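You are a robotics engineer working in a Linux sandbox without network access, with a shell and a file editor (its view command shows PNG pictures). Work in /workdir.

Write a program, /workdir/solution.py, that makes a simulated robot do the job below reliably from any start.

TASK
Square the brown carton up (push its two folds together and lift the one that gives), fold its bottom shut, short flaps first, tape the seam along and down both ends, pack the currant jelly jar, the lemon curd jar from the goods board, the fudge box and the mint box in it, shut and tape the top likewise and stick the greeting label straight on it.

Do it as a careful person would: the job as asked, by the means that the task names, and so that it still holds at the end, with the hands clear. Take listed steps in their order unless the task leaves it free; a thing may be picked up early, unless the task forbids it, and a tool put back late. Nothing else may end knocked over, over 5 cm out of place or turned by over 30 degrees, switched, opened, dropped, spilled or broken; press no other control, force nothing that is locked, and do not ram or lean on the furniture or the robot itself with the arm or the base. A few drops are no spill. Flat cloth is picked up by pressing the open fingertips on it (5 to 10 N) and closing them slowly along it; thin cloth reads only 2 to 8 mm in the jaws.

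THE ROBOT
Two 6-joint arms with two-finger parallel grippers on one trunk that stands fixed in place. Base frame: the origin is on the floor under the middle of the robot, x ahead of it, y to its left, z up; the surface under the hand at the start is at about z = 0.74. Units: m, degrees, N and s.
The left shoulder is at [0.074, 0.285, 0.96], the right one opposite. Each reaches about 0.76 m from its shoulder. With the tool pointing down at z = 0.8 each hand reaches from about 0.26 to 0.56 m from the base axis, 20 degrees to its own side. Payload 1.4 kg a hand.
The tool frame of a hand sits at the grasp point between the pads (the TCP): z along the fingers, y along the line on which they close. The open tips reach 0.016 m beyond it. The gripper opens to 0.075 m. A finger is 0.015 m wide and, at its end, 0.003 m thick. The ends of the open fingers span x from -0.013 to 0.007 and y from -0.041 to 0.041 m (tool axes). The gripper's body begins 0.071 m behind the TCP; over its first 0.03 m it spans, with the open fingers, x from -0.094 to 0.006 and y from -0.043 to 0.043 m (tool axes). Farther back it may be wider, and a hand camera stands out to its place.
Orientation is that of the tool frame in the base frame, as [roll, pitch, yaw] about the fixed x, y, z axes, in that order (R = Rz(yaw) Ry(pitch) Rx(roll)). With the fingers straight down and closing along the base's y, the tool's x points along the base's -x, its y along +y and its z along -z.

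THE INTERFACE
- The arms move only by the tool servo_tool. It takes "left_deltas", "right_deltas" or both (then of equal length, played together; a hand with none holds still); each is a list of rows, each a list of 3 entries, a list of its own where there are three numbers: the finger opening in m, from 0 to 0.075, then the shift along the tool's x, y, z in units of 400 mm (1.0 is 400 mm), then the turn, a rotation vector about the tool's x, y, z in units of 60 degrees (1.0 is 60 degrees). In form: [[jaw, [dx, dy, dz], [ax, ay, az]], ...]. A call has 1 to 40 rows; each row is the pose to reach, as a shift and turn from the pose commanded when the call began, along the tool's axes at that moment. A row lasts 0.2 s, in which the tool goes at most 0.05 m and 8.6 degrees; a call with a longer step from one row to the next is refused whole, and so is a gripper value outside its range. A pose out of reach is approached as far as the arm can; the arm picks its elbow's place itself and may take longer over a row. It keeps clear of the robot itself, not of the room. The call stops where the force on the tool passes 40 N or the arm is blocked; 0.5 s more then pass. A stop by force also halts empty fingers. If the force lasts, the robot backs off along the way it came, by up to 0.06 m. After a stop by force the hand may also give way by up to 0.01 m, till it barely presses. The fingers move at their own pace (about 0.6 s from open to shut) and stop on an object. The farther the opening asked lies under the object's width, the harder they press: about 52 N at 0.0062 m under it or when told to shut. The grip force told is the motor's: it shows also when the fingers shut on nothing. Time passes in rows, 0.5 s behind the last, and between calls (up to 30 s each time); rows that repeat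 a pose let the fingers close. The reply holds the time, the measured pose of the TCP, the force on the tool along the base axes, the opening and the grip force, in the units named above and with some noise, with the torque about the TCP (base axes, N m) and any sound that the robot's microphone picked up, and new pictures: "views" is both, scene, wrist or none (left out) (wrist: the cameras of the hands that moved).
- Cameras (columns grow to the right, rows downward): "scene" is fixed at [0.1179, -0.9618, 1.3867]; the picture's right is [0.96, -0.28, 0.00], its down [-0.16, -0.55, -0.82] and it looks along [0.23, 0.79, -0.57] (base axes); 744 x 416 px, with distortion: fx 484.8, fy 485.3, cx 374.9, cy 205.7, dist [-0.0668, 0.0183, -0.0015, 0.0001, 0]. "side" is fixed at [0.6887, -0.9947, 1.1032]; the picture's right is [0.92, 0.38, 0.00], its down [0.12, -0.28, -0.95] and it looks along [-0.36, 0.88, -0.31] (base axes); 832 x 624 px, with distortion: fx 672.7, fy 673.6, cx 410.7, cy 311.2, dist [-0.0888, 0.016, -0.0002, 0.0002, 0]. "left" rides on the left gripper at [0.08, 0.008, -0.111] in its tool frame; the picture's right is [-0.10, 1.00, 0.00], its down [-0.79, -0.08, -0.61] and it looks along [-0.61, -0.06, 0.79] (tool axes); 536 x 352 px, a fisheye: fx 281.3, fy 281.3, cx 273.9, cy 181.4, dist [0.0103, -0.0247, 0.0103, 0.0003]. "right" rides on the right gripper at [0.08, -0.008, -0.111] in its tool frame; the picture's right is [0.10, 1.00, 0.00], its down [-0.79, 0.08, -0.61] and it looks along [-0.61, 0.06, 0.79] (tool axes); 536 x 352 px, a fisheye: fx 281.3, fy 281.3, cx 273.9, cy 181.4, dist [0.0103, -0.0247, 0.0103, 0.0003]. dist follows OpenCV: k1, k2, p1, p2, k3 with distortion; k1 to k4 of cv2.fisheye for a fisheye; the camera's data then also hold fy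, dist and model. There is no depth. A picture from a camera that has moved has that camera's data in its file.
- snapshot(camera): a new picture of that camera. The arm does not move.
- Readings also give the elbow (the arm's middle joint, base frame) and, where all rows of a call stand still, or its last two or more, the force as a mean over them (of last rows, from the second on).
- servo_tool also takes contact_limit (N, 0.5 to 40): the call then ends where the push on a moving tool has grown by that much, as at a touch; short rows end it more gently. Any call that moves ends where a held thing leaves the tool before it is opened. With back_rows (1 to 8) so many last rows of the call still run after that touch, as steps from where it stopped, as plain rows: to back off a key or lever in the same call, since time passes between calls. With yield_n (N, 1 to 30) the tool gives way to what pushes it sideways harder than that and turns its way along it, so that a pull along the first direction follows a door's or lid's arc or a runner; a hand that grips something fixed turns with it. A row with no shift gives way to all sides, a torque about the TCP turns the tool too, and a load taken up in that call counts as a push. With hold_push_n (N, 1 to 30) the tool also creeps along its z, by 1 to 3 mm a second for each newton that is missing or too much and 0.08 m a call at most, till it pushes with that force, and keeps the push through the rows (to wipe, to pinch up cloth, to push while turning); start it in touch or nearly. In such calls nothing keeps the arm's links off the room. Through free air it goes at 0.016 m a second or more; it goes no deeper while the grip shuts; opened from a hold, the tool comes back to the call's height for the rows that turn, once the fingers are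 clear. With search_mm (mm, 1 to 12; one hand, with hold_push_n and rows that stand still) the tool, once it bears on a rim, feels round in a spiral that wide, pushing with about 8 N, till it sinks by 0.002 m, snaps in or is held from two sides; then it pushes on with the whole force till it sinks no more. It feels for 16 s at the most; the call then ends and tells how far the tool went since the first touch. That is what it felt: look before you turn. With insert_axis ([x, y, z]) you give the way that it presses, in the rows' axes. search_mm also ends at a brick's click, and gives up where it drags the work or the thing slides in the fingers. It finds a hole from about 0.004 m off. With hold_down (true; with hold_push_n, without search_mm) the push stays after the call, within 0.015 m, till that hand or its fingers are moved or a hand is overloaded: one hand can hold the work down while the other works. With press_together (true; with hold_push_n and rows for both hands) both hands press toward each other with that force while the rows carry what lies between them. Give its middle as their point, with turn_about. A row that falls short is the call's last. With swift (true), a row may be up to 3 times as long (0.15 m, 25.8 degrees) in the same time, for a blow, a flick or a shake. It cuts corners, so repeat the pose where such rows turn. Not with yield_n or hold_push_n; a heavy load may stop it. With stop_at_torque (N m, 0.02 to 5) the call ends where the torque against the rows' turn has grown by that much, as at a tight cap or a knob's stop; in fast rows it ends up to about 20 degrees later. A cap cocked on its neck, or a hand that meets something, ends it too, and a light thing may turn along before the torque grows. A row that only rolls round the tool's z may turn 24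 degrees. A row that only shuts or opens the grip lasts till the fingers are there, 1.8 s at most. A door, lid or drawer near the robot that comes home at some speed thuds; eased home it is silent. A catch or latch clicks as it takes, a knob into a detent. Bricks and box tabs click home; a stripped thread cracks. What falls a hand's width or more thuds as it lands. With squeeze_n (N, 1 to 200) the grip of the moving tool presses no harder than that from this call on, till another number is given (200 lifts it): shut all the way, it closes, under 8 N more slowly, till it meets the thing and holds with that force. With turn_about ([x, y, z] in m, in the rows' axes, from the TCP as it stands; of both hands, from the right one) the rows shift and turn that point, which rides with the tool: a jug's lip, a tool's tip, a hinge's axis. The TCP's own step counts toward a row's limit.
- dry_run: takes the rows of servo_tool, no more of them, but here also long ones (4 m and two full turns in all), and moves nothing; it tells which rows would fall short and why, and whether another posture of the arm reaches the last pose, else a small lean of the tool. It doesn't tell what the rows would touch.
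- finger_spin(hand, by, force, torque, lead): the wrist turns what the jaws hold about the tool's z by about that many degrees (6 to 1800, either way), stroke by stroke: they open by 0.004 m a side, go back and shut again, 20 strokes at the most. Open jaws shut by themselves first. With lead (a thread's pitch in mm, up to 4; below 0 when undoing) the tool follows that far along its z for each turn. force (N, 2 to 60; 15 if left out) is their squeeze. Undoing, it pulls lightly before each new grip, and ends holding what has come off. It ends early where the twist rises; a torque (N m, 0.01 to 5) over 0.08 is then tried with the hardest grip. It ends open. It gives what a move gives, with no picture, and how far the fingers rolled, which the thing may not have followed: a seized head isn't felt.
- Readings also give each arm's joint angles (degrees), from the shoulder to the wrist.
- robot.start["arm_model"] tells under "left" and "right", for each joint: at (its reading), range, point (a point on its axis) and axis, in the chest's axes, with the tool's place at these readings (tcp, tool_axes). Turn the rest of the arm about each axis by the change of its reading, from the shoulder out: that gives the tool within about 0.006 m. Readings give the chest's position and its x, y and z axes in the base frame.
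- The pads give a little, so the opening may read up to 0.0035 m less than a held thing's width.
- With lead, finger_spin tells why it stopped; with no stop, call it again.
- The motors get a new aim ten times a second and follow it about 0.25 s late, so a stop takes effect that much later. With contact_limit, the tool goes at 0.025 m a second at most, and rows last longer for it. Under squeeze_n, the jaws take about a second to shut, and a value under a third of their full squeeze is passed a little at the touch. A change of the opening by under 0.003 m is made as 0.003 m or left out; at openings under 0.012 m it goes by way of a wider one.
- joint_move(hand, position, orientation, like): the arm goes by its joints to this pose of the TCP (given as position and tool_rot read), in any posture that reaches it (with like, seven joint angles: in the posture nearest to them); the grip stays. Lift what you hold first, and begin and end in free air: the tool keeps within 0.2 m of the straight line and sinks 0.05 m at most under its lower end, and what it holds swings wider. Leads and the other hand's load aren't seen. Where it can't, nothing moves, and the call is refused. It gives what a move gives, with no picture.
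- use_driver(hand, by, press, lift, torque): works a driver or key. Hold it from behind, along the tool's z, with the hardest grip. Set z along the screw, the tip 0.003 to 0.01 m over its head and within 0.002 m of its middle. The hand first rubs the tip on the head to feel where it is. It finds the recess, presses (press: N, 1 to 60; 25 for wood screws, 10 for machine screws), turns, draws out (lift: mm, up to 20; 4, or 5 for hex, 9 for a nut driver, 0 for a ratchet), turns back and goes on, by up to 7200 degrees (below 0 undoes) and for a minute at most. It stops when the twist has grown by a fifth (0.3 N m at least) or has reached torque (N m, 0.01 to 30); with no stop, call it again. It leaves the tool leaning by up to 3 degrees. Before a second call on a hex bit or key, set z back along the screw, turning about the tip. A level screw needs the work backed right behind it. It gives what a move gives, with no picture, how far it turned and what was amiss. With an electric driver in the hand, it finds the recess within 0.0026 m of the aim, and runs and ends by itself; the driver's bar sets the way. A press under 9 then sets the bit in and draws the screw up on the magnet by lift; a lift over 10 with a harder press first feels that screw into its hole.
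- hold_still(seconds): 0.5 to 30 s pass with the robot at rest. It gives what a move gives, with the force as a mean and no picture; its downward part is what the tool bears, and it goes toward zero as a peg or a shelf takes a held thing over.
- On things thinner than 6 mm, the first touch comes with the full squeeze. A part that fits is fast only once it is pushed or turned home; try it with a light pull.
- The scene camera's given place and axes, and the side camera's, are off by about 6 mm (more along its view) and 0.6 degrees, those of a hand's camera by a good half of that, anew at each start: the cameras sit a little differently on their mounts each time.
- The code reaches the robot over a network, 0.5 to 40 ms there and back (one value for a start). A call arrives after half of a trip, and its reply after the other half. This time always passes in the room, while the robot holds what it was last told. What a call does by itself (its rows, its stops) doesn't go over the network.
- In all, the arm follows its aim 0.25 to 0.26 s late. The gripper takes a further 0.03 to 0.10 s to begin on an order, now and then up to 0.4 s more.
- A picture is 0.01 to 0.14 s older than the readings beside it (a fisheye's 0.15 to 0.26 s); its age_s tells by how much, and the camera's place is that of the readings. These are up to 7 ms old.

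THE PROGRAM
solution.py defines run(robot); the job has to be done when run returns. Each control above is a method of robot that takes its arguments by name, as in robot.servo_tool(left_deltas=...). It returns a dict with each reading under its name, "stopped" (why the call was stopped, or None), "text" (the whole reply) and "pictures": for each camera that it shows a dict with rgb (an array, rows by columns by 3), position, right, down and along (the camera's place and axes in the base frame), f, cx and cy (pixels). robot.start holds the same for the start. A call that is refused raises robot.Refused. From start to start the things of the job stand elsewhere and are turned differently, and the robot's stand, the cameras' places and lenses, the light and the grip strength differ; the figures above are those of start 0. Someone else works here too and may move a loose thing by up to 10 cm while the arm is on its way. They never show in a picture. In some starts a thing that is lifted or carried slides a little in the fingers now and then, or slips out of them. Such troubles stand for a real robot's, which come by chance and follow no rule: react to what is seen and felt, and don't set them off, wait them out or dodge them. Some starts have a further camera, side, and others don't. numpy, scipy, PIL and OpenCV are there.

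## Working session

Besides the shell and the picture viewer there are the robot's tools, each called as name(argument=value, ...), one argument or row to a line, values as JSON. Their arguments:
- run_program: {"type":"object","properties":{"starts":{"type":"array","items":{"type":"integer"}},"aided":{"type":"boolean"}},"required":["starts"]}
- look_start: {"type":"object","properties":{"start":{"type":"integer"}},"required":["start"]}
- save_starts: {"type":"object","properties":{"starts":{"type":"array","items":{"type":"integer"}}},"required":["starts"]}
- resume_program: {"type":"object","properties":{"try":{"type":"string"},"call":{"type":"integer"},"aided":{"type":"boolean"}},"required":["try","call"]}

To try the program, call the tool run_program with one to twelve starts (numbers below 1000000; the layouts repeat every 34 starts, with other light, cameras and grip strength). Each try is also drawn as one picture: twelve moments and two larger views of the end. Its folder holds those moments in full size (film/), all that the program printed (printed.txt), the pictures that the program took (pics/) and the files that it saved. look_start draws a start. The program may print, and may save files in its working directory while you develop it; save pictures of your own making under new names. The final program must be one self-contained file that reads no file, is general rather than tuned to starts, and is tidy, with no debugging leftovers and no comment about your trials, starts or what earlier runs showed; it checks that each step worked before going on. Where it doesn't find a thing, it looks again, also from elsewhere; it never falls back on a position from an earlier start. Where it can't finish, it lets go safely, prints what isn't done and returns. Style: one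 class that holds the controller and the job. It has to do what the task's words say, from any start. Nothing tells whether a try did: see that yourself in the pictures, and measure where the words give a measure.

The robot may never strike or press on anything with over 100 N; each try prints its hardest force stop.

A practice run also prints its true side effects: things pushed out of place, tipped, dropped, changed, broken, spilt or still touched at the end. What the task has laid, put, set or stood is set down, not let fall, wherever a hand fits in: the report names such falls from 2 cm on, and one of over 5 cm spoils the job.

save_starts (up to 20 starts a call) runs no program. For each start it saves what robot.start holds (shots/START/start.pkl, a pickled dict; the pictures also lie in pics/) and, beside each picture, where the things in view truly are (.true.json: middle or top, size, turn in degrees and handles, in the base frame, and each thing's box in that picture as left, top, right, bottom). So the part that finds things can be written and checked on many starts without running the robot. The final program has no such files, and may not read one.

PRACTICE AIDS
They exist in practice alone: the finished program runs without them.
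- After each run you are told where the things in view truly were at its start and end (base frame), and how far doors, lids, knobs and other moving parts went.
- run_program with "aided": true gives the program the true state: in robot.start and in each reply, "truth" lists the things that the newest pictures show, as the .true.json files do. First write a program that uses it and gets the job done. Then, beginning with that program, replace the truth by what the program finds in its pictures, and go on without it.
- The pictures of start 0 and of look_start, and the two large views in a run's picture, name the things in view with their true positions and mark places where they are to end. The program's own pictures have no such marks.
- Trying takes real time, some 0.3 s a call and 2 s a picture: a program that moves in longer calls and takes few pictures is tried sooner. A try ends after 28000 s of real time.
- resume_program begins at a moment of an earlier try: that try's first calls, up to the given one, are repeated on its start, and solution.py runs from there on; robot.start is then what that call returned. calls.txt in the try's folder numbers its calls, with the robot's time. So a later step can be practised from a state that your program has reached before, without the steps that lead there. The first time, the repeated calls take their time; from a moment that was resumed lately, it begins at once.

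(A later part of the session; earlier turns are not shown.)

```bash
cd /workdir; cat src/74_fold.py src/76_tape.py
```

```text
    # ------------------------------------------------------------------ folding the flaps

    def other_plates(self, end, side):
        """The carton's parts but for one flap, and the goods in it, as they stand."""
        return [box for name, box in self.obstacles.items()
                if name.startswith(("carton",) + self.packed) and name != f"carton {end} {side}"]

    @staticmethod
    def rolling(choice, angle):
        """Tool poses, in the upright flap's frame: they bend it gripped, then press it on with the outer fingertip."""
        along, first_slant, roll, last_slant, last_bend = choice
        t, opened = np.clip((angle - GRIPPED) / 30, 0, 1), angle > GRIPPED
        axes = (spin(0, min(angle, GRIPPED) * (1 - t) + last_bend * t) @ spin(1, first_slant * (1 - t) + last_slant * t)
                @ DOWN @ spin(2, roll))
        spot = np.multiply.outer(along, EX) + spin(0, angle) @ [0, 0.002 * opened, np.interp(angle, [55, 125], [0.056, 0.052])]
        return pose(spot, axes) @ pose(np.multiply.outer(opened * (roll / 90 - 1), 0.015 * EY) - TIP * UP)

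    def plan_crease(self, end, side, last):
        """Which hand is to crease a short flap, and how."""
        upright = self.at["carton"] @ self.flap(end, side, 0, self.shear)
        choice = options(np.linspace(-0.06, 0.06, 9), np.arange(-60, 61, 10), [0, 180], np.arange(-40, 41, 10), [-20, -5, 10, 25])
        choice = choice[:, np.abs(choice[1] - choice[3]) <= 30]
        first = self.bends[end, side]
        tools = [upright @ self.rolling(choice, max(a, first)) for a in (0, 28, GRIPPED, GRIPPED + 1, 70, 85, last)]
        tools = np.stack([backed(tools[0], 0.035)] + tools + [shifted(tools[-2], 0.025 * UP)], 1)
        plans = []
        for hand in HANDS:
            margin = self.solve(hand, tools)[1].min(1)
            able = np.flatnonzero(margin >= min(margin.max() - 3, 3))
            fit = self.fitting(tools[able], self.other_plates(end, side), 0.03, 4).min(1)
            cost = 0.00002 * np.abs(choice[1] - choice[3])[able] + 0.02 * np.abs(choice[0, able])
            best, worth = self.choose(hand, tools[able], cost, np.minimum(fit, 0.012), jaw=0.03, ignore=("carton",) + self.packed,
                                      other=False)
            plans.append(SimpleNamespace(hand=hand, choice=choice[:, able[best]], upright=upright, worth=worth))
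        return max(plans, key=lambda plan: plan.worth)

    def crease(self, end, side, last):
        """Bend a short flap in past flat and hold it there, so that it stays low when it springs back."""
        plan, first = self.plan_crease(end, side, last), self.bends[end, side]
        hand = plan.hand

        def way(*angles):
            return {hand: [plan.upright @ self.rolling(plan.choice, angle) for angle in angles]}

        tool = way(first)[hand][0]
        self.make_way(hand, np.array(way(first, 55, last)[hand]))
        if first > GRIPPED:
            self.go(hand, shifted(tool, 0.03 * UP), 0.03)
        elif self.take_flap(hand, tool, end, side, 0.03):
            self.bearing[hand] = place(inverse(tool), plan.upright[:3, 3])
            self.lean(**{hand: -7 * UP})
            self.line(**way(*np.linspace(first, GRIPPED, 5)[1:]), speed=0.05, turn_speed=25)
        else:
            return
        first = max(first, GRIPPED)
        self.jaw[hand], self.bearing[hand] = 0.03, np.array([0, 0.015 * (1 - plan.choice[2] / 90), TIP])
        self.line(**way(first + 2), speed=0.03, hold=2, push={hand: -6 * UP - plan.upright[:3, 1]})
        self.line(**way(*np.linspace(first, last, 8)[1:]), speed=0.04, turn_speed=25, hold=1, push={hand: -6 * UP})
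        self.robot.hold_still(seconds=SETTING_TIME)
        back = way(last - 15, 85)[hand]
        self.line(**{hand: back + [shifted(back[1], 0.025 * UP)]}, speed=0.06, push={hand: [0 * UP] * 3})
        self.bearing[hand] = TIP * UP
        self.bends[end, side], self.shear = 0.6 * last, np.clip(self.shear, -4, 4)

    def seam(self, end):
        """A frame on the middle of the shut upper end: x along the seam to the left, z up."""
        frame = self.at["carton"]
        return pose(frame[:3, 3] + SHUT * UP, spin(2, heading(frame[:3, 0])))

    def plan_long(self, end, side, other):
        """How the left hand is to grip a long flap so that it can bend it nearly flat."""
        frame, first = self.at["carton"], self.bends[end, side]
        grips, (along, reach, _, _) = self.flap_grips(side, [0.045, 0.055], np.arange(-100, 101, 10))
        tools = np.stack([frame @ self.flap(end, side, max(a, first), self.shear) @ grips for a in (0, 25, 50, 78)], 1)
        others = self.other_plates(end, side)
        fit = np.minimum(self.fitting(tools[:, 0], others + [self.obstacles[f"carton {end} {side}"]], 0.035),
                         2 * self.fitting(tools[:, 1:3], others, 0.004).min(1) + 0.004)
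        fit = np.minimum(fit, self.fitting(tools[:, 3], [block(frame, [0.217, 0.157, 0.1])], 0.004) + 0.01)
        tools = np.concatenate([backed(tools[:, :1], 0.04), tools], 1)
        best, worth = self.choose("left", tools, 0.05 * (0.055 - reach), np.minimum(fit, 0.012), jaw=0.004,
                                  ignore=("carton",) + self.packed, other=other)
        return SimpleNamespace(grip=grips[best], worth=worth)

    def plan_holding(self, end):
        """Where the right hand's open fingertips hold both short flaps down, clear of the far long flap."""
        seam = self.seam(end)
        rims = [FLAP * np.sin(np.radians(min(self.bends[end, side], 90))) for side in ("left", "right")]
        across, pitch, turn = options([0.01, 0.02, 0.03], np.arange(5, 31, 5), [-12, 0, 12])
        spots = np.c_[0 * across + (rims[0] - rims[1]) / 2, across, 0 * across - 0.011]
        tools = seam @ tip_at(spots, attitude(turn - 90, pitch))
        tools = np.stack([shifted(tools, 0.05 * UP), tools], 1)
        walls = [box for name, box in self.obstacles.items() if name.endswith(("front", "back"))]
        cost = 0.1 * np.abs(across - 0.02) + 0.0001 * (np.abs(pitch - 20) + 2 * np.abs(turn))
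        best, worth = self.choose("right", tools, cost, np.minimum(self.fitting(tools, walls, OPEN).min(1), 0.008), jaw=OPEN,
                                  ignore=("carton",) + self.packed, other=False)
        return SimpleNamespace(tool=tools[best, 1], worth=worth)

    def fold_long(self, end, side, holding):
        """Bend a long flap over the short ones and hold it there; the right hand may keep those down at first."""
        frame, first = self.at["carton"], self.bends[end, side]
        if holding:
            hold = self.plan_holding(end).tool
            self.make_way("right", hold)
            self.go("right", shifted(hold, 0.05 * UP), OPEN)
            self.settle("right")
            self.line(right=shifted(hold, -(hold[:3, 3] - self.seam(end)[:3, 3]) @ frame[:3, 0] * frame[:3, 0]), speed=0.04,
                      push={"right": -2.5 * UP})
        else:
            self.rest("right")
        grip = self.plan_long(end, side, True).grip

        def way(*angles):
            return [frame @ self.flap(end, side, angle, self.shear) @ grip for angle in angles]

        taken = self.take_flap("left", way(first)[0], end, side, 0.03)
        if taken:
            self.bearing["left"] = place(inverse(grip), np.clip(grip[0, 3], -0.06, 0.06) * EX)
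            self.lean(left=-4 * UP)
            self.line(left=way(*np.linspace(first, max(first, 45), 6)[1:]), speed=0.05, turn_speed=25)
        if holding:
            self.line(right=shifted(backed(self.aimed("right"), 0.1), 0.01 * UP), push={"right": 0 * UP})
        if taken:
            self.line(left=way(55, 65, 78), speed=0.05, turn_speed=25)
            self.robot.hold_still(seconds=SETTING_TIME)
            self.line(left=way(65, 47), speed=0.05, push={"left": 0 * UP})
            self.bends.update({(end, side): 44.0, (end, "left"): 84.0, (end, "right"): 84.0})
            self.note("carton", frame)
            self.leave("left", 0.025, self.off_flap("left", way(47)[0], end, side))

    def fold(self, end):
        """Fold one end's flaps in, the short ones first, each till it stays far enough down."""
        far, near = ("front", "back") if end == "bottom" else ("back", "front")
        over_jars = 105 if end == "top" else 122
        for side, last in (("left", over_jars), ("right", 122), (far, 78), (near, 78)):
            for attempt in range(5):
                if self.bends[end, side] > 0.6 * last - (13 if last == 78 else 9):
                    break
                if attempt == 4:
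                    raise Unfinished(f"a {end} flap does not stay down")
                self.bring(end, 0.04, 14)
                if last == 78:
                    self.fold_long(end, side, side == far)
                else:
                    self.crease(end, side, last)
                self.inspect(self.at["carton"], 8 if last > 78 else 0, [(end, side)])

    # ------------------------------------------------------------------ taping

    @staticmethod
    def gun_grips(rolled):
        """Tool poses in the gun's frame: the one kind is for taping, the other reaches it where it lies."""
        return pose([-0.087, -0.024, 0.029], attitude(0, [12, 5, 19], 180) if rolled else attitude(0, [35, 25, 45]))

    def plan_gun(self, frames, rolled):
        """The right hand's best grip on the gun at each of some frames, and its worth."""
        grips = self.gun_grips(rolled)
        tools = np.array(frames) @ grips[:, None]
        tools = np.concatenate([tools, backed(tools, 0.06)], 1)
        best, worth = self.choose("right", tools, [0, 0.001, 0.001], 0.012, jaw=0.05, skip=FINGERTIPS,
                                  ignore=["tape gun"], other=False)
        return SimpleNamespace(hand="right", grip=grips[best], worth=worth)

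    def parking_place(self):
        """A place near the gun's own where it can be taken in the grip for taping."""
        home = self.gun_home
        x, y, turn = options(np.arange(max(self.edge + 0.1, 0.32), 0.53, 0.02), home[1, 3] + np.arange(-0.02, 0.07, 0.02),
                             np.arange(65, 116, 10))
        frames = pose(np.c_[x, y, 0 * x + TABLE], spin(2, turn + np.degrees(np.arctan2(y + 0.3, x - 0.06))))
        points = place(frames, GUN_BALLS[:, :3])
        room = np.minimum(self.room(points, ("tape gun",)) - 0.05,
                          self.distance(points, block(self.at["carton"], [0.22, 0.16, 0.3])).min(-1) - 0.14)
        ease = np.min([self.solve("right", frames[:, None] @ self.gun_grips(rolled))[1].max(1) for rolled in (0, 1)], 0)
        return frames[np.argmax(np.minimum(ease, 15) * 0.005 + np.minimum(room, 0) - 0.1 * np.abs(y - home[1, 3]))]

    def take_gun(self, rolled, also=()):
        """Pick the tape gun up by its handle, in a grip that serves at other frames too."""
        for attempt in range(3):
            grip = self.reach_for("tape gun", lambda: self.plan_gun([self.at["tape gun"], *also], rolled), 0.05, 0.06).grip
            tool = self.at["tape gun"] @ grip
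            if self.grasp("right", tool, 0.022, 200, 0.06):
                self.take("tape gun", "right", inverse(grip), 0.46, GUN_BALLS, (-0.01, -0.015, 0.029))
                self.line(right=shifted(tool, 0.04 * UP), speed=0.05, hold=1)
                return
        raise Unfinished("the tape gun cannot be gripped")

    def put_down(self, hand, frame, jaw, back=0.06):
        """Set what a hand bears down at a frame and let go of it."""
        load = self.load[hand]
        tool = frame @ inverse(load.frame)
        self.make_way(hand, tool)
        self.go(hand, shifted(tool, 0.03 * UP), speed=0.15)
        self.settle(hand, within=0.004, tries=1)
        self.line(**{hand: shifted(tool, 0.002 * UP)}, speed=0.025)
        self.load[hand] = None
        self.line(**{hand: tool}, hold=2, push={hand: -UP})
        self.leave(hand, jaw, backed(tool, back))
        self.note(load.name, frame)

    def move_gun(self, frame):
        self.take_gun(False, [frame])
        self.put_down("right", frame, 0.05)

    def rolling_gun(self, seam, stops):
        """Tool poses that have the roller's axis at places (along, up) of the seam's frame, the gun leaning onward."""
        along, up, lean = np.transpose(stops)
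        axes = spin(1, lean) @ aim(EY, -UP)
        return seam @ pose(np.stack([along, 0 * along, up], -1), axes) @ pose(-ROLLER) @ inverse(self.load["right"].frame)

    def plan_shutting(self, seam, other):
        """Where the left hand's open fingertips press both long flaps down, out of the gun's way."""
        along, pitch, turn = options([0.04, 0.055, 0.07], np.arange(20, 56, 5), [-15, 0, 15])
        tools = seam @ tip_at(np.outer(along, EX), attitude(180 + turn, pitch))
        cost = 0.1 * np.abs(along - 0.05) + 0.0001 * (np.abs(pitch - 38) + 2 * np.abs(turn))
        best, worth = self.choose("left", np.stack([shifted(tools, z * UP) for z in (0.08, 0)], 1), cost, 0.012, jaw=OPEN,
                                  ignore=("carton",) + self.packed, other=other)
        return SimpleNamespace(tool=tools[best], worth=worth)

    def plan_steadying(self, seam, others):
        """Where a left fingertip, leaning enough to grip, holds the carton down beside the gun's way."""
        spots = place(seam, lattice(np.arange(-0.06, 0.081, 0.02), [-0.05], [0]))
        yaw, lean, roll = options(np.arange(-180, 180, 10), [49, 53], [90, -90])
        tools = tip_at(spots[:, None], attitude(yaw, lean, roll)).reshape(-1, 4, 4)
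        q, margin = self.solve("left", tools)
        tools, q = tools[margin > 2], q[margin > 2]
        balls = self.arm_balls("left", q, 0, FINGERTIPS)
        gap = np.min([self.apart("left", *balls, other) for other in others], 0)
        cost = 0.02 * tools[:, 2, 2] + 0.03 * np.linalg.norm(tools[:, :3, 3] - seam[:3, 3], axis=1) - np.minimum(gap, 0.03)
        best, worth = self.choose("left", np.stack([shifted(tools, z * UP) for z in (0.02, 0)], 1), cost, 0.012, jaw=0,
                                  skip=FINGERTIPS, ignore=("carton",) + self.packed, other=False,
                                  extra=[block(seam @ pose(-0.06 * UP), [0.217, 0.157, 0.1])])
        return SimpleNamespace(tool=tools[best], worth=min(worth, gap[best]))

    def roll(self, seam, stops, speed=0.025, hold=0):
        """Move the gun through stops; says how many stretches of tape were heard to come off."""
        heard = len(self.sounds)
        if not self.line(right=self.rolling_gun(seam, stops), speed=speed, hold=hold):
            raise Unfinished("the tape gun was stopped")
        return self.sounds[heard:].count("rip")

    def bear(self, seam, onward, down):
        """Press the roller on the carton while the left hand holds against it; says whether tape came off."""
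        heard, force, weight = len(self.sounds), onward * seam[:3, 0], self.push["left"][2] * UP
        self.lean(left=weight - (0.6 if weight.any() else 1) * force, right=force - down * UP, rows=5)
        return "rip" in self.sounds[heard:]

    def stamp(self, seam, stop, onward, down):
        """Bring the roller up to the carton and press until the tape takes: 1 if it does, else 0."""
        self.settle("right", within=0.003)
        self.roll(seam, [stop], 0.02)
        return int(any(self.bear(seam, force * onward, force * down) for force in (5.5, 7)))

    def tack(self, end):
        """Press the long flaps flat and fix them with a short strip, since tape takes only on a shut carton."""
        seam, r = self.seam(end), ROLLER_RADIUS
        start, stop = (-SEAM_END, r, FIRST_LEAN), (0.0, r, FIRST_LEAN)
        hold = self.plan_shutting(seam, self.solve("right", self.rolling_gun(seam, [stop]))[0][0]).tool
        self.go("left", shifted(hold, 0.08 * UP), OPEN)
        self.settle("left")
        self.line(left=shifted(hold, 0.02 * UP), speed=0.04, push={"left": -5 * UP})
        self.jaw["left"] = 0.026
        self.line(left=shifted(hold, 0.002 * UP), speed=0.02, hold=3, push={"left": -HOLDING * UP})
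        if self.miss("left")[2] > 0.012:
            raise Unfinished("the flaps do not go down")
        self.bends.update({(end, side): 90.0 for side in HINGE})
        self.note("carton", self.at["carton"])
        self.go("right", self.rolling_gun(seam, [np.add(start, [0, 0.016, 0])])[0])
        self.stamp(seam, start, 0, 1)
        self.bear(seam, 0.8, 7)
        stretches = self.roll(seam, [stop])
        self.bear(seam, 0, 0)
        self.roll(seam, [(-0.02, r + 0.03, FIRST_LEAN), (-0.1, r + 0.09, FIRST_LEAN)], 0.1)
        self.line(left=shifted(hold, 0.012 * UP), speed=0.02, push={"left": 0 * UP})
        self.line(left=shifted(hold, 0.06 * UP))
        return stretches >= 3

    def lay_tape(self, end):
        """Run the gun up one end wall, along the seam and down the other, and cut; says whether all was laid."""
        seam, r, first, last = self.seam(end), ROLLER_RADIUS, FIRST_LEAN, LAST_LEAN
        wall, onward, deep, high = LENGTH / 2 + CARD + r, seam[:3, 0], -0.046, -0.011
        along = [(-0.02, r, first + 5), (0.04, r, 35), (SEAM_END, r, last - 4)]
        others = self.solve("right", self.rolling_gun(seam, along + [(wall + 0.012, r, last), (wall, deep, last)]))[0]
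        steady = self.plan_steadying(seam, others).tool
        self.go("right", self.rolling_gun(seam, [(-wall - 0.015, deep, first)])[0])
        self.go("left", shifted(steady, 0.02 * UP), 0)
        self.line(left=steady, speed=0.025)
        self.lean(left=-HOLDING * UP)
        rising = self.stamp(seam, (-wall, deep, first), 1, 0)
        heard = len(self.sounds)
        for more in (0, 0.004, 0.008):
            rising += self.roll(seam, [(-wall, high + more, first)], 0.02, 1) if rising < 3 else 0
        seam = shifted(seam, np.clip(self.miss("right") @ onward - 0.003, -0.01, 0.015) * onward)
        self.bear(seam, 0, 0)
        self.roll(seam, [(-wall - 0.006, high, first), (-wall - 0.002, r + 0.004, first), (-SEAM_END, r + 0.012, first)], 0.04)
        self.stamp(seam, (-SEAM_END, r, first), 0, 1)
        self.bear(seam, 0.8, 7)
        self.roll(seam, along, hold=1)
        self.bear(seam, 0, 0)
        self.roll(seam, [(SEAM_END + 0.005, r + 0.005, last), (wall + 0.012, r, last), (wall + 0.012, high, last)], 0.04)
        sinking = self.stamp(seam, (wall, high, last), -1, 0)
        seam = shifted(seam, np.clip(self.miss("right") @ onward + 0.003, -0.015, 0.01) * onward)
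        for more in (0, 0.005):
            sinking += self.roll(seam, [(wall, deep - more, last)], 0.02, 1) if sinking < 3 else 0
        whole = min(rising, sinking) >= 3 and "snap" not in self.sounds[heard:]
        heard = len(self.sounds)
        for lean in (40, 34, 28, 22):
            self.roll(seam, [(wall + 0.0003 * (42 - lean), deep, lean)], 0.02, 1)
            if "snap" in self.sounds[heard:]:
                break
        self.bear(seam, 0, 0)
        self.roll(seam, [(wall + 0.025, deep, 35), (wall + 0.025, 0.04, 35)], 0.06)
        self.lean(left=0 * UP)
        self.line(left=shifted(steady, 0.025 * UP))
        return whole

    def tape(self, end):
        """Shut an end's folded flaps and tape them."""
        self.rest("left")
        if self.gun_home is None:
            self.gun_home = self.at["tape gun"]
            self.move_gun(self.parking_place())
        for attempt in range(2):
            self.bring(end, 0.03, 6)
            parked = self.at["tape gun"]
            self.take_gun(True)
            self.bearing["right"] = place(self.load["right"].frame, ROLLER)
            whole = (end in self.taped or self.tack(end)) and self.lay_tape(end)
            self.rest("left")
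            self.put_down("right", parked, 0.05)
            self.taped += (end,)
            self.inspect(self.at["carton"])
            if whole:
                return
        raise Unfinished(f"the tape does not hold on the {end}")
```

```bash
cd /workdir; cat src/78_turn.py src/80_pack.py src/82_label.py src/90_run.py src/99_tail.py; cat dev/trial.py dev/build.py
```

```text
    # ------------------------------------------------------------------ moving the taped carton

    def plan_pinch(self, middles, alongs):
        """Fingertip poses on both end walls, leaning enough to grip, that follow a way of the point between them."""
        plan = SimpleNamespace(worth=np.inf, tools={}, middles=middles, alongs=alongs)
        turn, roll, lean = options(np.arange(-90, 91, 7.5), [1, -1], np.radians([48, 53]))
        bulk = block(pose(np.mean(middles, 0), aim(UP, alongs[len(alongs) // 2])), [0.216, 0.3, 0.26])
        for hand in HANDS:
            inward = SIDE[hand] * np.array(alongs)
            down = spin(0, turn) @ -UP
            axes = aim(np.outer(np.cos(lean), EX) + np.sin(lean)[:, None] * down, roll[:, None] * np.cross(down, EX))
            tools = tip_at(middles - 0.11 * inward, aim(UP, inward) @ axes[:, None])
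            tools = np.concatenate([shifted(tools[:, :1], -0.018 * inward[0]), tools, shifted(tools[:, -1:], -0.018 * inward[-1])], 1)
            best, worth = self.choose(hand, tools, 0.00002 * np.abs(turn) + 0.02 * lean, 0.01, jaw=0, skip=FINGERTIPS,
                                      ignore=("carton",) + self.packed, other=False, extra=[bulk])
            plan.tools[hand], plan.worth = tools[best], min(plan.worth, worth)
        return plan

    def pinch(self, plan):
        """Press a fingertip on each end wall and move the carton by them."""
        tools, middles, alongs = self.feasible(plan, "hold the carton by its ends").tools, plan.middles, plan.alongs
        self.make_way("left", tools["left"])
        for hand in HANDS:
            self.go(hand, tools[hand][0], 0)
        self.settle(*HANDS)
        self.line(*(tools[h][1] for h in HANDS), speed=0.02)
        self.lean(**{h: 7 * SIDE[h] * alongs[0] for h in HANDS})
        for k in range(1, len(middles)):
            lift = 0.5 * UP * (middles[k][2] > middles[k - 1][2] - 0.001)
            self.line(*(tools[h][k + 1] for h in HANDS), speed=0.04, push={h: 7 * SIDE[h] * alongs[k] + lift for h in HANDS})
        self.lean(left=0 * UP, right=0 * UP)
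        self.line(*(tools[h][-1] for h in HANDS), speed=0.04)

    def shove(self, target):
        """Slide the standing carton toward a frame, turning it by 30 degrees at most."""
        frame = self.at["carton"]
        turn = np.clip(wrap(heading(target[:3, 0]) - heading(frame[:3, 0]), 180), -30, 30)
        goal = pose(np.r_[target[:2, 3], frame[2, 3]], spin(2, turn) @ frame[:3, :3])
        way = np.array([blend(frame, goal, t) for t in (0, 0.5, 1)])
        along = way[:, :3, 0] * np.sign(frame[1, 0]) * [1, 1, 0]
        self.pinch(self.plan_pinch(way[:, :3, 3] - 0.02 * abs(frame[2, 2]) * UP, unit(along)))
        self.inspect(goal)

    @staticmethod
    def tipped(frame, quarters):
        """The frame of the carton with a shut bottom after quarter turns about its seam."""
        axes = frame[:3, :3] @ spin(0, 90 * quarters)
        return pose(np.r_[frame[:2, 3], TABLE + (0.127, WIDTH / 2 + CARD, SHUT)[round(axes[2, 2]) + 1]], axes)

    def turn_over(self):
        """Stand the carton on its bottom: lifted by its ends off the middle, it tips over one edge and then the next."""
        for attempt in range(7):
            frame, home = self.at["carton"], self.work_places("top")[0][0]
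            if frame[2, 2] > 0.9:
                return self.bring("top")
            along = unit(frame[:3, 0] * np.sign(frame[1, 0]) * [1, 1, 0])
            if frame[2, 2] < -0.9:
                onward, pivot, edge, carry = np.cross(along, UP), (-0.052, -0.008), (0.0785, -0.127), 0.08
            else:
                onward, pivot, edge, carry = -frame[:3, 2], (-0.038, -0.022), (SHUT, -0.0785), 0.045
            arm = np.subtract(edge, pivot)
            start = frame[:3, 3] + pivot[0] * onward + pivot[1] * UP
            high, low = TABLE + np.hypot(*arm) + 0.01, TABLE + arm[0]
            way = [(0, start[2]), ((carry - 0.05) / 2, high), (carry - 0.05, high), (carry, (high + low) / 2), (carry, low - 0.002)]
            plan = self.plan_pinch(np.array([np.r_[start[:2] + ahead * onward[:2], z] for ahead, z in way]), [along] * len(way))
            if plan.worth < 0.003 or np.linalg.norm((frame - home)[:2, 3]) > 0.08:
                self.shove(home @ pose(matrix=spin(2, -14)))
                continue
            self.pinch(plan)
            quarter = round(np.cross(UP, onward) @ frame[:3, 0])
            frame = shifted(frame, (carry + pivot[0] - pivot[1]) * onward)
            self.inspect(self.tipped(frame, quarter), otherwise=[self.tipped(frame, k * quarter) for k in (0, 2, 3)])
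        raise Unfinished("the carton does not turn over")

    # ------------------------------------------------------------------ packing

    def plan_taking(self, name, hand, frames, pitch=0, costs=0.0):
        """A hand's best grip from above on one of the goods, at the best of some frames."""
        jar, along = name.endswith("jar"), SLOTS[name][-1] * (hand == "right")
        grips = (pose(matrix=spin(2, np.arange(0, 360, 15 if jar else 180)))
                 @ pose([0, -along, 0.059 if jar else 0.044], spin(2, 90) @ attitude(0, pitch)))
        tools = (np.array(frames)[:, None] @ grips).reshape(-1, 4, 4)
        best, worth = self.choose(hand, np.stack([backed(tools, 0.06), tools, shifted(tools, 0.03 * UP)], 1),
                                  np.repeat(costs + np.zeros(len(frames)), len(grips)), 0.008, jaw=OPEN,
                                  ignore=[name, "goods board"], other=False)
        return SimpleNamespace(hand=hand, frame=frames[best // len(grips)], grip=grips[best % len(grips)], worth=worth)

    def plan_packing(self, name):
        """The right hand takes the thing upright if it can; else the left hand moves it to where it can."""
        plan = self.plan_taking(name, "right", [self.at[name]])
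        if plan.worth > -0.002:
            return plan
        x, y, yaw = options(np.arange(max(self.edge + 0.045, 0.26), 0.53, 0.015), np.arange(-0.26, 0.13, 0.015),
                            [0] if name.endswith("jar") else [70, 95, 120])
        spots = np.c_[x, y, 0 * x + TABLE]
        board = self.distance(spots + 0.004 * UP, block(self.at["goods board"], [0.18, 0.18, 1]))
        spots[:, 2] += BOARD * (board < 0)
        room = np.minimum(self.room((spots + 0.03 * UP)[:, None], (name, "goods board")) - 0.035, np.abs(board) + 0.012 * (board < 0))
        costs = 0.3 * np.maximum(np.hypot(x - 0.06, y + 0.3) - 0.43, 0) + np.maximum(0.045 - room, 0) - 0.01 * y
        order = np.argsort(costs)[:80]
        spots = pose(spots[order], spin(2, yaw[order]))
        costs = costs[order] - [max(self.plan_taking(name, "right", [spot]).worth, -0.05) for spot in spots]
        plans = []
        for pitch in (10, 0, 20, 30, 40):
            take, put = self.plan_taking(name, "left", [self.at[name]], pitch), self.plan_taking(name, "left", spots, pitch, costs)
            plans.append(SimpleNamespace(hand="left", grip=take.grip, frame=put.frame @ put.grip @ inverse(take.grip),
                                         worth=min(take.worth, put.worth, self.plan_taking(name, "right", [put.frame]).worth)))
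        return max(plans, key=lambda plan: plan.worth)

    def plan_slot(self, name):
        """The right hand's poses over the carton and down in it; the wrist turns from the slot only as its joints need."""
        x, y, yaw, lean, _ = SLOTS[name]
        carton, turns = self.at["carton"], np.arange(-24, 25, 3)
        tool = carton @ pose([x, y, 0], spin(2, yaw + 180) @ spin(0, -lean) @ DOWN)
        foot = place(tool @ self.load["right"].frame, lattice([-0.025, 0.025], [0], [0]))
        tool = shifted(tool, (TABLE + 2 * CARD - foot[:, 2].min()) * UP)
        low = tool @ pose(-WRIST_TO_TCP) @ pose(matrix=spin(2, turns)) @ pose(WRIST_TO_TCP)
        tilt = rotation(-0.22 * unit(np.cross(UP, carton[:3, 3] - self.base["right"])))
        high = pose(low[:, :3, 3] + 0.4 * (carton - low)[:, :3, 3] * [1, 1, 0] + 0.192 * UP, tilt @ aim(-UP, low[:, :3, 0]))
        best, worth = self.choose("right", np.stack([high, shifted(low, 0.09 * UP), low], 1), 0.0004 * np.abs(turns), 0.01,
                                  jaw=0.06, ignore=("carton",) + self.packed, other=False)
        return SimpleNamespace(high=high[best], low=low[best], worth=worth)

    def lower_in(self, name, width):
        """Set what the right hand bears down in its slot, once the carton is seen to be in place."""
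        for attempt in range(3):
            high = self.plan_slot(name).high
            self.make_way("right", high)
            self.go("right", high, speed=0.18, hold=2)
            if self.confirm([self.snap("right")], "carton", self.at["carton"]) is not None or True:
                break
        low = self.plan_slot(name).low
        self.line(right=shifted(low, 0.09 * UP), speed=0.08)
        self.settle("right")
        self.line(right=shifted(low, 0.012 * UP), speed=0.05)
        self.line(right=shifted(low, -0.003 * UP), speed=0.02, hold=1)
        if self.miss("right")[2] > 0.017:
            self.line(right=[shifted(low, 0.09 * UP), high], speed=0.06)
            raise Unfinished(f"the {name} does not go down into the carton")
        frame = low @ self.load["right"].frame
        self.load["right"] = None
        self.grip("right", 0, 2)
        self.grip("right", width + 0.008)
        self.line(right=[shifted(low, 0.09 * UP), shifted(high, -0.02 * UP)], speed=0.08)
        self.note(name, pose(np.r_[frame[:2, 3], TABLE + 2 * CARD], spin(2, heading(frame[:3, 0]))))
        self.packed += (name,)

    def pack(self, name):
        """Put one of the goods into the carton."""
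        jar = name.endswith("jar")
        width, height = (0.053, 0.072) if jar else (0.05, 0.042)
        balls = np.c_[lattice([0], [0] if jar else [-0.01, 0.01], [0.025, height - 0.022]), [0.028] * (4 - 2 * jar)]
        for attempt in range(6):
            self.bring("top", 0.03, 9)
            plan = self.reach_for(name, lambda: self.feasible(self.plan_packing(name), f"reach the {name}"), OPEN, 0.06)
            hand, tool = plan.hand, self.at[name] @ plan.grip
            if not self.grasp(hand, tool, width, 25, 0.06):
                continue
            self.take(name, hand, inverse(plan.grip), 0.22 if jar else 0.07, balls, (0, 0, height / 2))
            self.line(**{hand: shifted(tool, 0.03 * UP)}, speed=0.08)
            if hand == "right":
                self.lower_in(name, width)
                self.lookout("right", self.at[name][:3, 3] + height * UP, 0.3, 80)
                return self.inspect(self.at["carton"])
            self.put_down(hand, plan.frame, OPEN)
        raise Unfinished(f"the {name} cannot be packed")

    @staticmethod
    def feasible(plan, what):
        if plan.worth < -0.05:
            raise Unfinished(f"the arms cannot {what}")
        return plan

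    # ------------------------------------------------------------------ the label

    def label_arc(self, angles):
        """Frames of the label, level and along the seam, as the pinched end comes down about the end that is stuck."""
        angles = np.radians(angles)
        shift = np.c_[0.096 - 0.095 * np.cos(angles), 0 * angles - 0.022, 0.095 * np.sin(angles) - 0.0745]
        return self.seam("top") @ pose(matrix=spin(2, 180)) @ pose(shift)

    def plan_label(self):
        """The left hand pinches the end that overhangs the feeder, tilting the sheet about its short axis only."""
        tilt, turn, roll = options([22, 28, 34], np.arange(-50, 51, 10), [1, -1])
        grips = tip_at([-0.039, 0, 0.0745], spin(1, tilt) @ spin(2, turn) @ aim(EX, np.outer(roll, EY)))
        taken = self.at["label"] @ grips
        tools = np.stack([backed(taken, 0.05), taken] + [frame @ grips for frame in self.label_arc([50, 6])], 1)
        best, worth = self.choose("left", tools, 0.00005 * np.abs(turn) + 0.0002 * np.abs(tilt - 28), 0.006, jaw=0.014,
                                  skip=FINGERTIPS, ignore=["label"], other=False)
        return SimpleNamespace(hand="left", grip=grips[best], worth=worth)

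    def stick_label(self):
        """Peel the label off its feeder, lay it on the top from its free end and press it down."""
        self.bring("top", 0.04, 14)
        self.rest("right")
        for attempt in range(4):
            grip = self.reach_for("label", self.plan_label, 0.03, 0.05).grip
            frame = self.at["label"]
            self.line(left=frame @ grip, speed=0.03)
            self.settle("left")
            self.grip("left", 0, squeeze_n=200)
            self.line(left=frame @ shifted(grip, [-0.03, 0, 0.01]), speed=0.03)
            self.line(left=frame @ shifted(grip, [-0.1, 0, 0.06]), speed=0.05)
            break
        self.take("label", "left", inverse(grip), 0, np.array([(0, 0, 0.05, 0.035), (0.03, 0, 0.02, 0.035)]))
        arc = self.label_arc([52, 45, 35, 25, 15, 6]) @ grip
        self.go("left", shifted(arc[0], 0.015 * UP), speed=0.15)
        self.settle("left")
        self.line(left=arc[1:], speed=0.03)
        self.load["left"] = None
        lying = self.label_arc([0])[0]
        spots = place(lying, np.c_[[0.035, 0.005, -0.025, -0.047], [0] * 4, [0.0745] * 4])
        axes, _ = self.stance("right", spots[:1], cost=0.01 * STANCES[:, 2, 2], enough=0.02, ignore=["carton"],
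                              extra=[block(self.at["carton"], [0.217, 0.157, 0.085])])
        self.go("right", tip_at(spots[0] + 0.025 * UP, axes), 0)
        self.settle("right", within=0.004, tries=1)
        self.dab(spots[0], axes)
        self.jaw["left"] = 0.014
        self.line(left=shifted(arc[-1], 0.007 * UP), hold=3)
        self.line(left=shifted(backed(arc[-1], 0.03), 0.012 * UP), speed=0.03)
        self.line(left=shifted(backed(arc[-1], 0.07), 0.03 * UP), speed=0.05)
        self.rest("left")
        for spot in spots[1:]:
            self.line(right=[shifted(self.aimed("right"), 0.012 * UP), tip_at(spot + 0.012 * UP, axes)], speed=0.05,
                      push={"right": [0 * UP] * 4})
            self.dab(spot, axes)
        self.line(right=shifted(self.aimed("right"), 0.04 * UP), speed=0.05, push={"right": [0 * UP] * 4})
        self.note("label", lying)

    def dab(self, spot, axes):
        self.line(right=tip_at(spot, axes), speed=0.02)
        self.lean(right=-6 * UP)

    # ------------------------------------------------------------------ the job

    def look_around(self):
        views = self.survey()
        points = self.calibrate(views)
        self.take_stock([view for view in views if view.name in HANDS], points)

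    def steps(self):
        return [("looking over the table", self.look_around),
                ("squaring the carton", self.square),
                ("standing it bottom up", lambda: self.bring("bottom")),
                ("folding its bottom", lambda: self.fold("bottom")),
                ("taping its bottom", lambda: self.tape("bottom")),
                ("turning it over", self.turn_over),
                *((f"packing the {name}", lambda name=name: self.pack(name)) for name in GOODS),
                ("folding its top", lambda: self.fold("top")),
                ("taping its top", lambda: self.tape("top")),
                ("sticking the label on", self.stick_label),
                ("putting the tape gun back", lambda: self.move_gun(self.gun_home)),
                ("taking the hands clear", lambda: self.rest(*HANDS))]

def run(robot):
    CartonPacker(robot).run()
"runs the job's steps with checkpoints and compares what is seen with the truth"
import sys;sys.path.insert(0,'/workdir/dev')
from exp import *
from paper import true_frame,TN
import time,traceback
def fmt(v,k=1):return '['+' '.join(f'{x:.0f}' for x in np.ravel(v)*k)+']'
T0=time.time()
class Trial(X):
    last_fit=0;verbose=();seen={}
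    def say(s,*a,quiet=False):
        a=(f"[{s.robot.n}] {s.reply['time']:.0f}s"+(f" real {time.time()-T0:.0f} cpu {time.process_time():.0f}" if a[0]=='CK' else ''),*a)
        print(*a,file=open('log.txt','a'))
        if not quiet:print(*a)
    def snap(s,n):
        v=super().snap(n);s.seen={**s.seen,**s.robot.truth};return v
    def true_carton(s):
        t=s.seen;a=[t[k]['now'] if 'back' not in k else 180-t[k]['now'] for k in t if k.endswith('wall')];sh=90-a[0] if a else s.shear
        A,B,bends=[],[],{}
        for k in HINGE:
            n='brown carton'+('' if k=='front' else f' {k} wall')
            if n in t:A.append(s.wall(k,sh)[0][:3,3]);B.append(t[n]['centre'])
            for e in ENDS:
                f=t.get(f'brown carton {k} {e} flap')
                if f:F=s.flap(e,k,f['now'],sh);A+=[F[:3,3],place(F,[0,0,.038])];B+=[f['pivot'],f['centre']];bends[e,k]=f['now']
        if len(A)<4:return None
        A,B=np.array(A),np.array(B);R=Rotation.align_vectors(B-B.mean(0),A-A.mean(0))[0].as_matrix();F=pose(B.mean(0)-R@A.mean(0),R)
        if F[:3,0]@s.at['carton'][:3,0]<0:F=F@pose(matrix=spin(2,180));bends={(e,OPPOSITE[k]):v for (e,k),v in bends.items()}
        return F,sh,bends
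    def compare(s,tag,F=None):
        T=s.true_carton();F=s.at['carton'] if F is None else F
        if T is None:return s.say(tag,'no truth')
        s.say(tag,fmt(F[:3,3],1e3),round(heading(F[:3,0])),'err',fmt((F-T[0])[:3,3],1e3),fmt(np.degrees(rotvec(F[:3,:3]@T[0][:3,:3].T))),f'shear {s.shear:.0f}/{T[1]:.0f} fit {s.last_fit:.2f}',
              ' '.join(f'{e[0]}{k[0]}{s.bends[e,k]:.0f}/{v:.0f}' for (e,k),v in T[2].items() if (abs(v)>4 or s.bends[e,k]) and not (e=='bottom' and s.at['carton'][2,2]>-.5 and v>85)))
    def inspect(s,expected,*a,**k):
        s.seen={};k0=getattr(s,'looks',0);V=[];snap=s.snap
        s.snap=lambda n:V.append(snap(n)) or V[-1]
        before=dict(shear=s.shear,bends=dict(s.bends),obstacles=dict(s.obstacles))
        try:return super().inspect(expected,*a,**k)
        finally:
            del s.snap;s.compare(f'inspect({len(V)})')
            for v in V:v.fields={}
            pickle.dump(dict(V=V,expected=expected,a=a,k=k,before=before,truth=s.true_carton(),got=s.at['carton']),open(f'look{s.robot.n}.pkl','wb'))
    def locate(s,name,hand):
        s.seen={};F=super().locate(name,hand);s.check(name);return F
    def check(s,name):
        if TN.get(name,name) in s.seen:
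            T=true_frame(s.seen,name);F=s.at[name];s.say('found',name,fmt(F[:2,3],1e3),'err',fmt((F-T)[:2,3],1e3),round(wrap(heading(F[:3,0])-heading(T[:3,0]),SHAPES[name][2] or 1)))
    def look_around(s):
        s.seen=dict(s.robot.truth);super().look_around();s.compare('flat')
        pickle.dump(dict(edge=s.edge,leaflet=s.obstacles.get('leaflet'),at=s.at,T=s.seen),open('room.pkl','wb'))
    def play(s,paths,**k):
        heard=len(s.sounds);r=super().play(paths,**k);f=sys._getframe(1)
        while f.f_code.co_name in('line','lean','grip','play'):f=f.f_back
        while f.f_code.co_name in('sweep','go','roll','dab','bear','stamp','<genexpr>') :f=f.f_back
        s.say(f'{f.f_code.co_name}:{f.f_lineno}',*[f"{h[0]}{fmt(s.point(h,s.bearing[h]),1e3)} e{fmt(s.miss(h),1e3)} o{np.linalg.norm((s.sent[h]-s.read_pose(h))[:3,3])*1e3:.0f}/{np.degrees(np.linalg.norm(rotvec(s.sent[h][:3,:3]@s.read_pose(h)[:3,:3].T))):.0f} r{np.degrees(np.linalg.norm(rotvec(s.tool(h)[:3,:3]@s.aimed(h)[:3,:3].T))):.0f} w{s.width(h)*1e3:.1f}" for h in paths],*s.sounds[heard:],'' if r else 'STOP '+str(s.reply['stopped']),quiet=r and f.f_code.co_name not in s.verbose)
        return r
    def ck(s,name):
        d={k:v for k,v in s.__dict__.items() if k not in('robot','verbose')};d['n']=s.robot.n;d['truth']=s.robot.truth
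        pickle.dump(d,open(name+'.pkl','wb'));s.say('CK',name,quiet=True)
def trial(robot,ck=None,stop=99,verbose=(),cls=Trial):
    me=os.getcwd().split('_start')[-1]
    if isinstance(ck,dict):ck=ck[int(me)];ck=f"{ck.split('/')[0]}_start{me}/{ck.split('/')[1]}"
    import shutil;shutil.copy('/workdir/dev/packer.py','packer_copy.txt');b=cls(robot,ck);b.verbose=verbose
    for k,(name,step) in list(enumerate(b.steps()))[int(ck.split('/s')[-1])+1 if ck else 0:stop+1]:
        try:step()
        except Exception as e:
            b.say('FAILED',name,repr(e),[f'{f.name}:{f.lineno}' for f in traceback.extract_tb(e.__traceback__)[1:]]);b.ck('failed');break
        b.ck(f's{k}')
    return b
import glob,sys,os
_s=''.join(open(f).read() for f in sorted(glob.glob('/workdir/src/*.py')))
_p='/workdir/solution.py' if len(sys.argv)>1 else '/workdir/dev/packer.py'
if not os.path.exists(_p) or open(_p).read()!=_s:open(f'{_p}.{os.getpid()}','w').write(_s);os.replace(f'{_p}.{os.getpid()}',_p)
```

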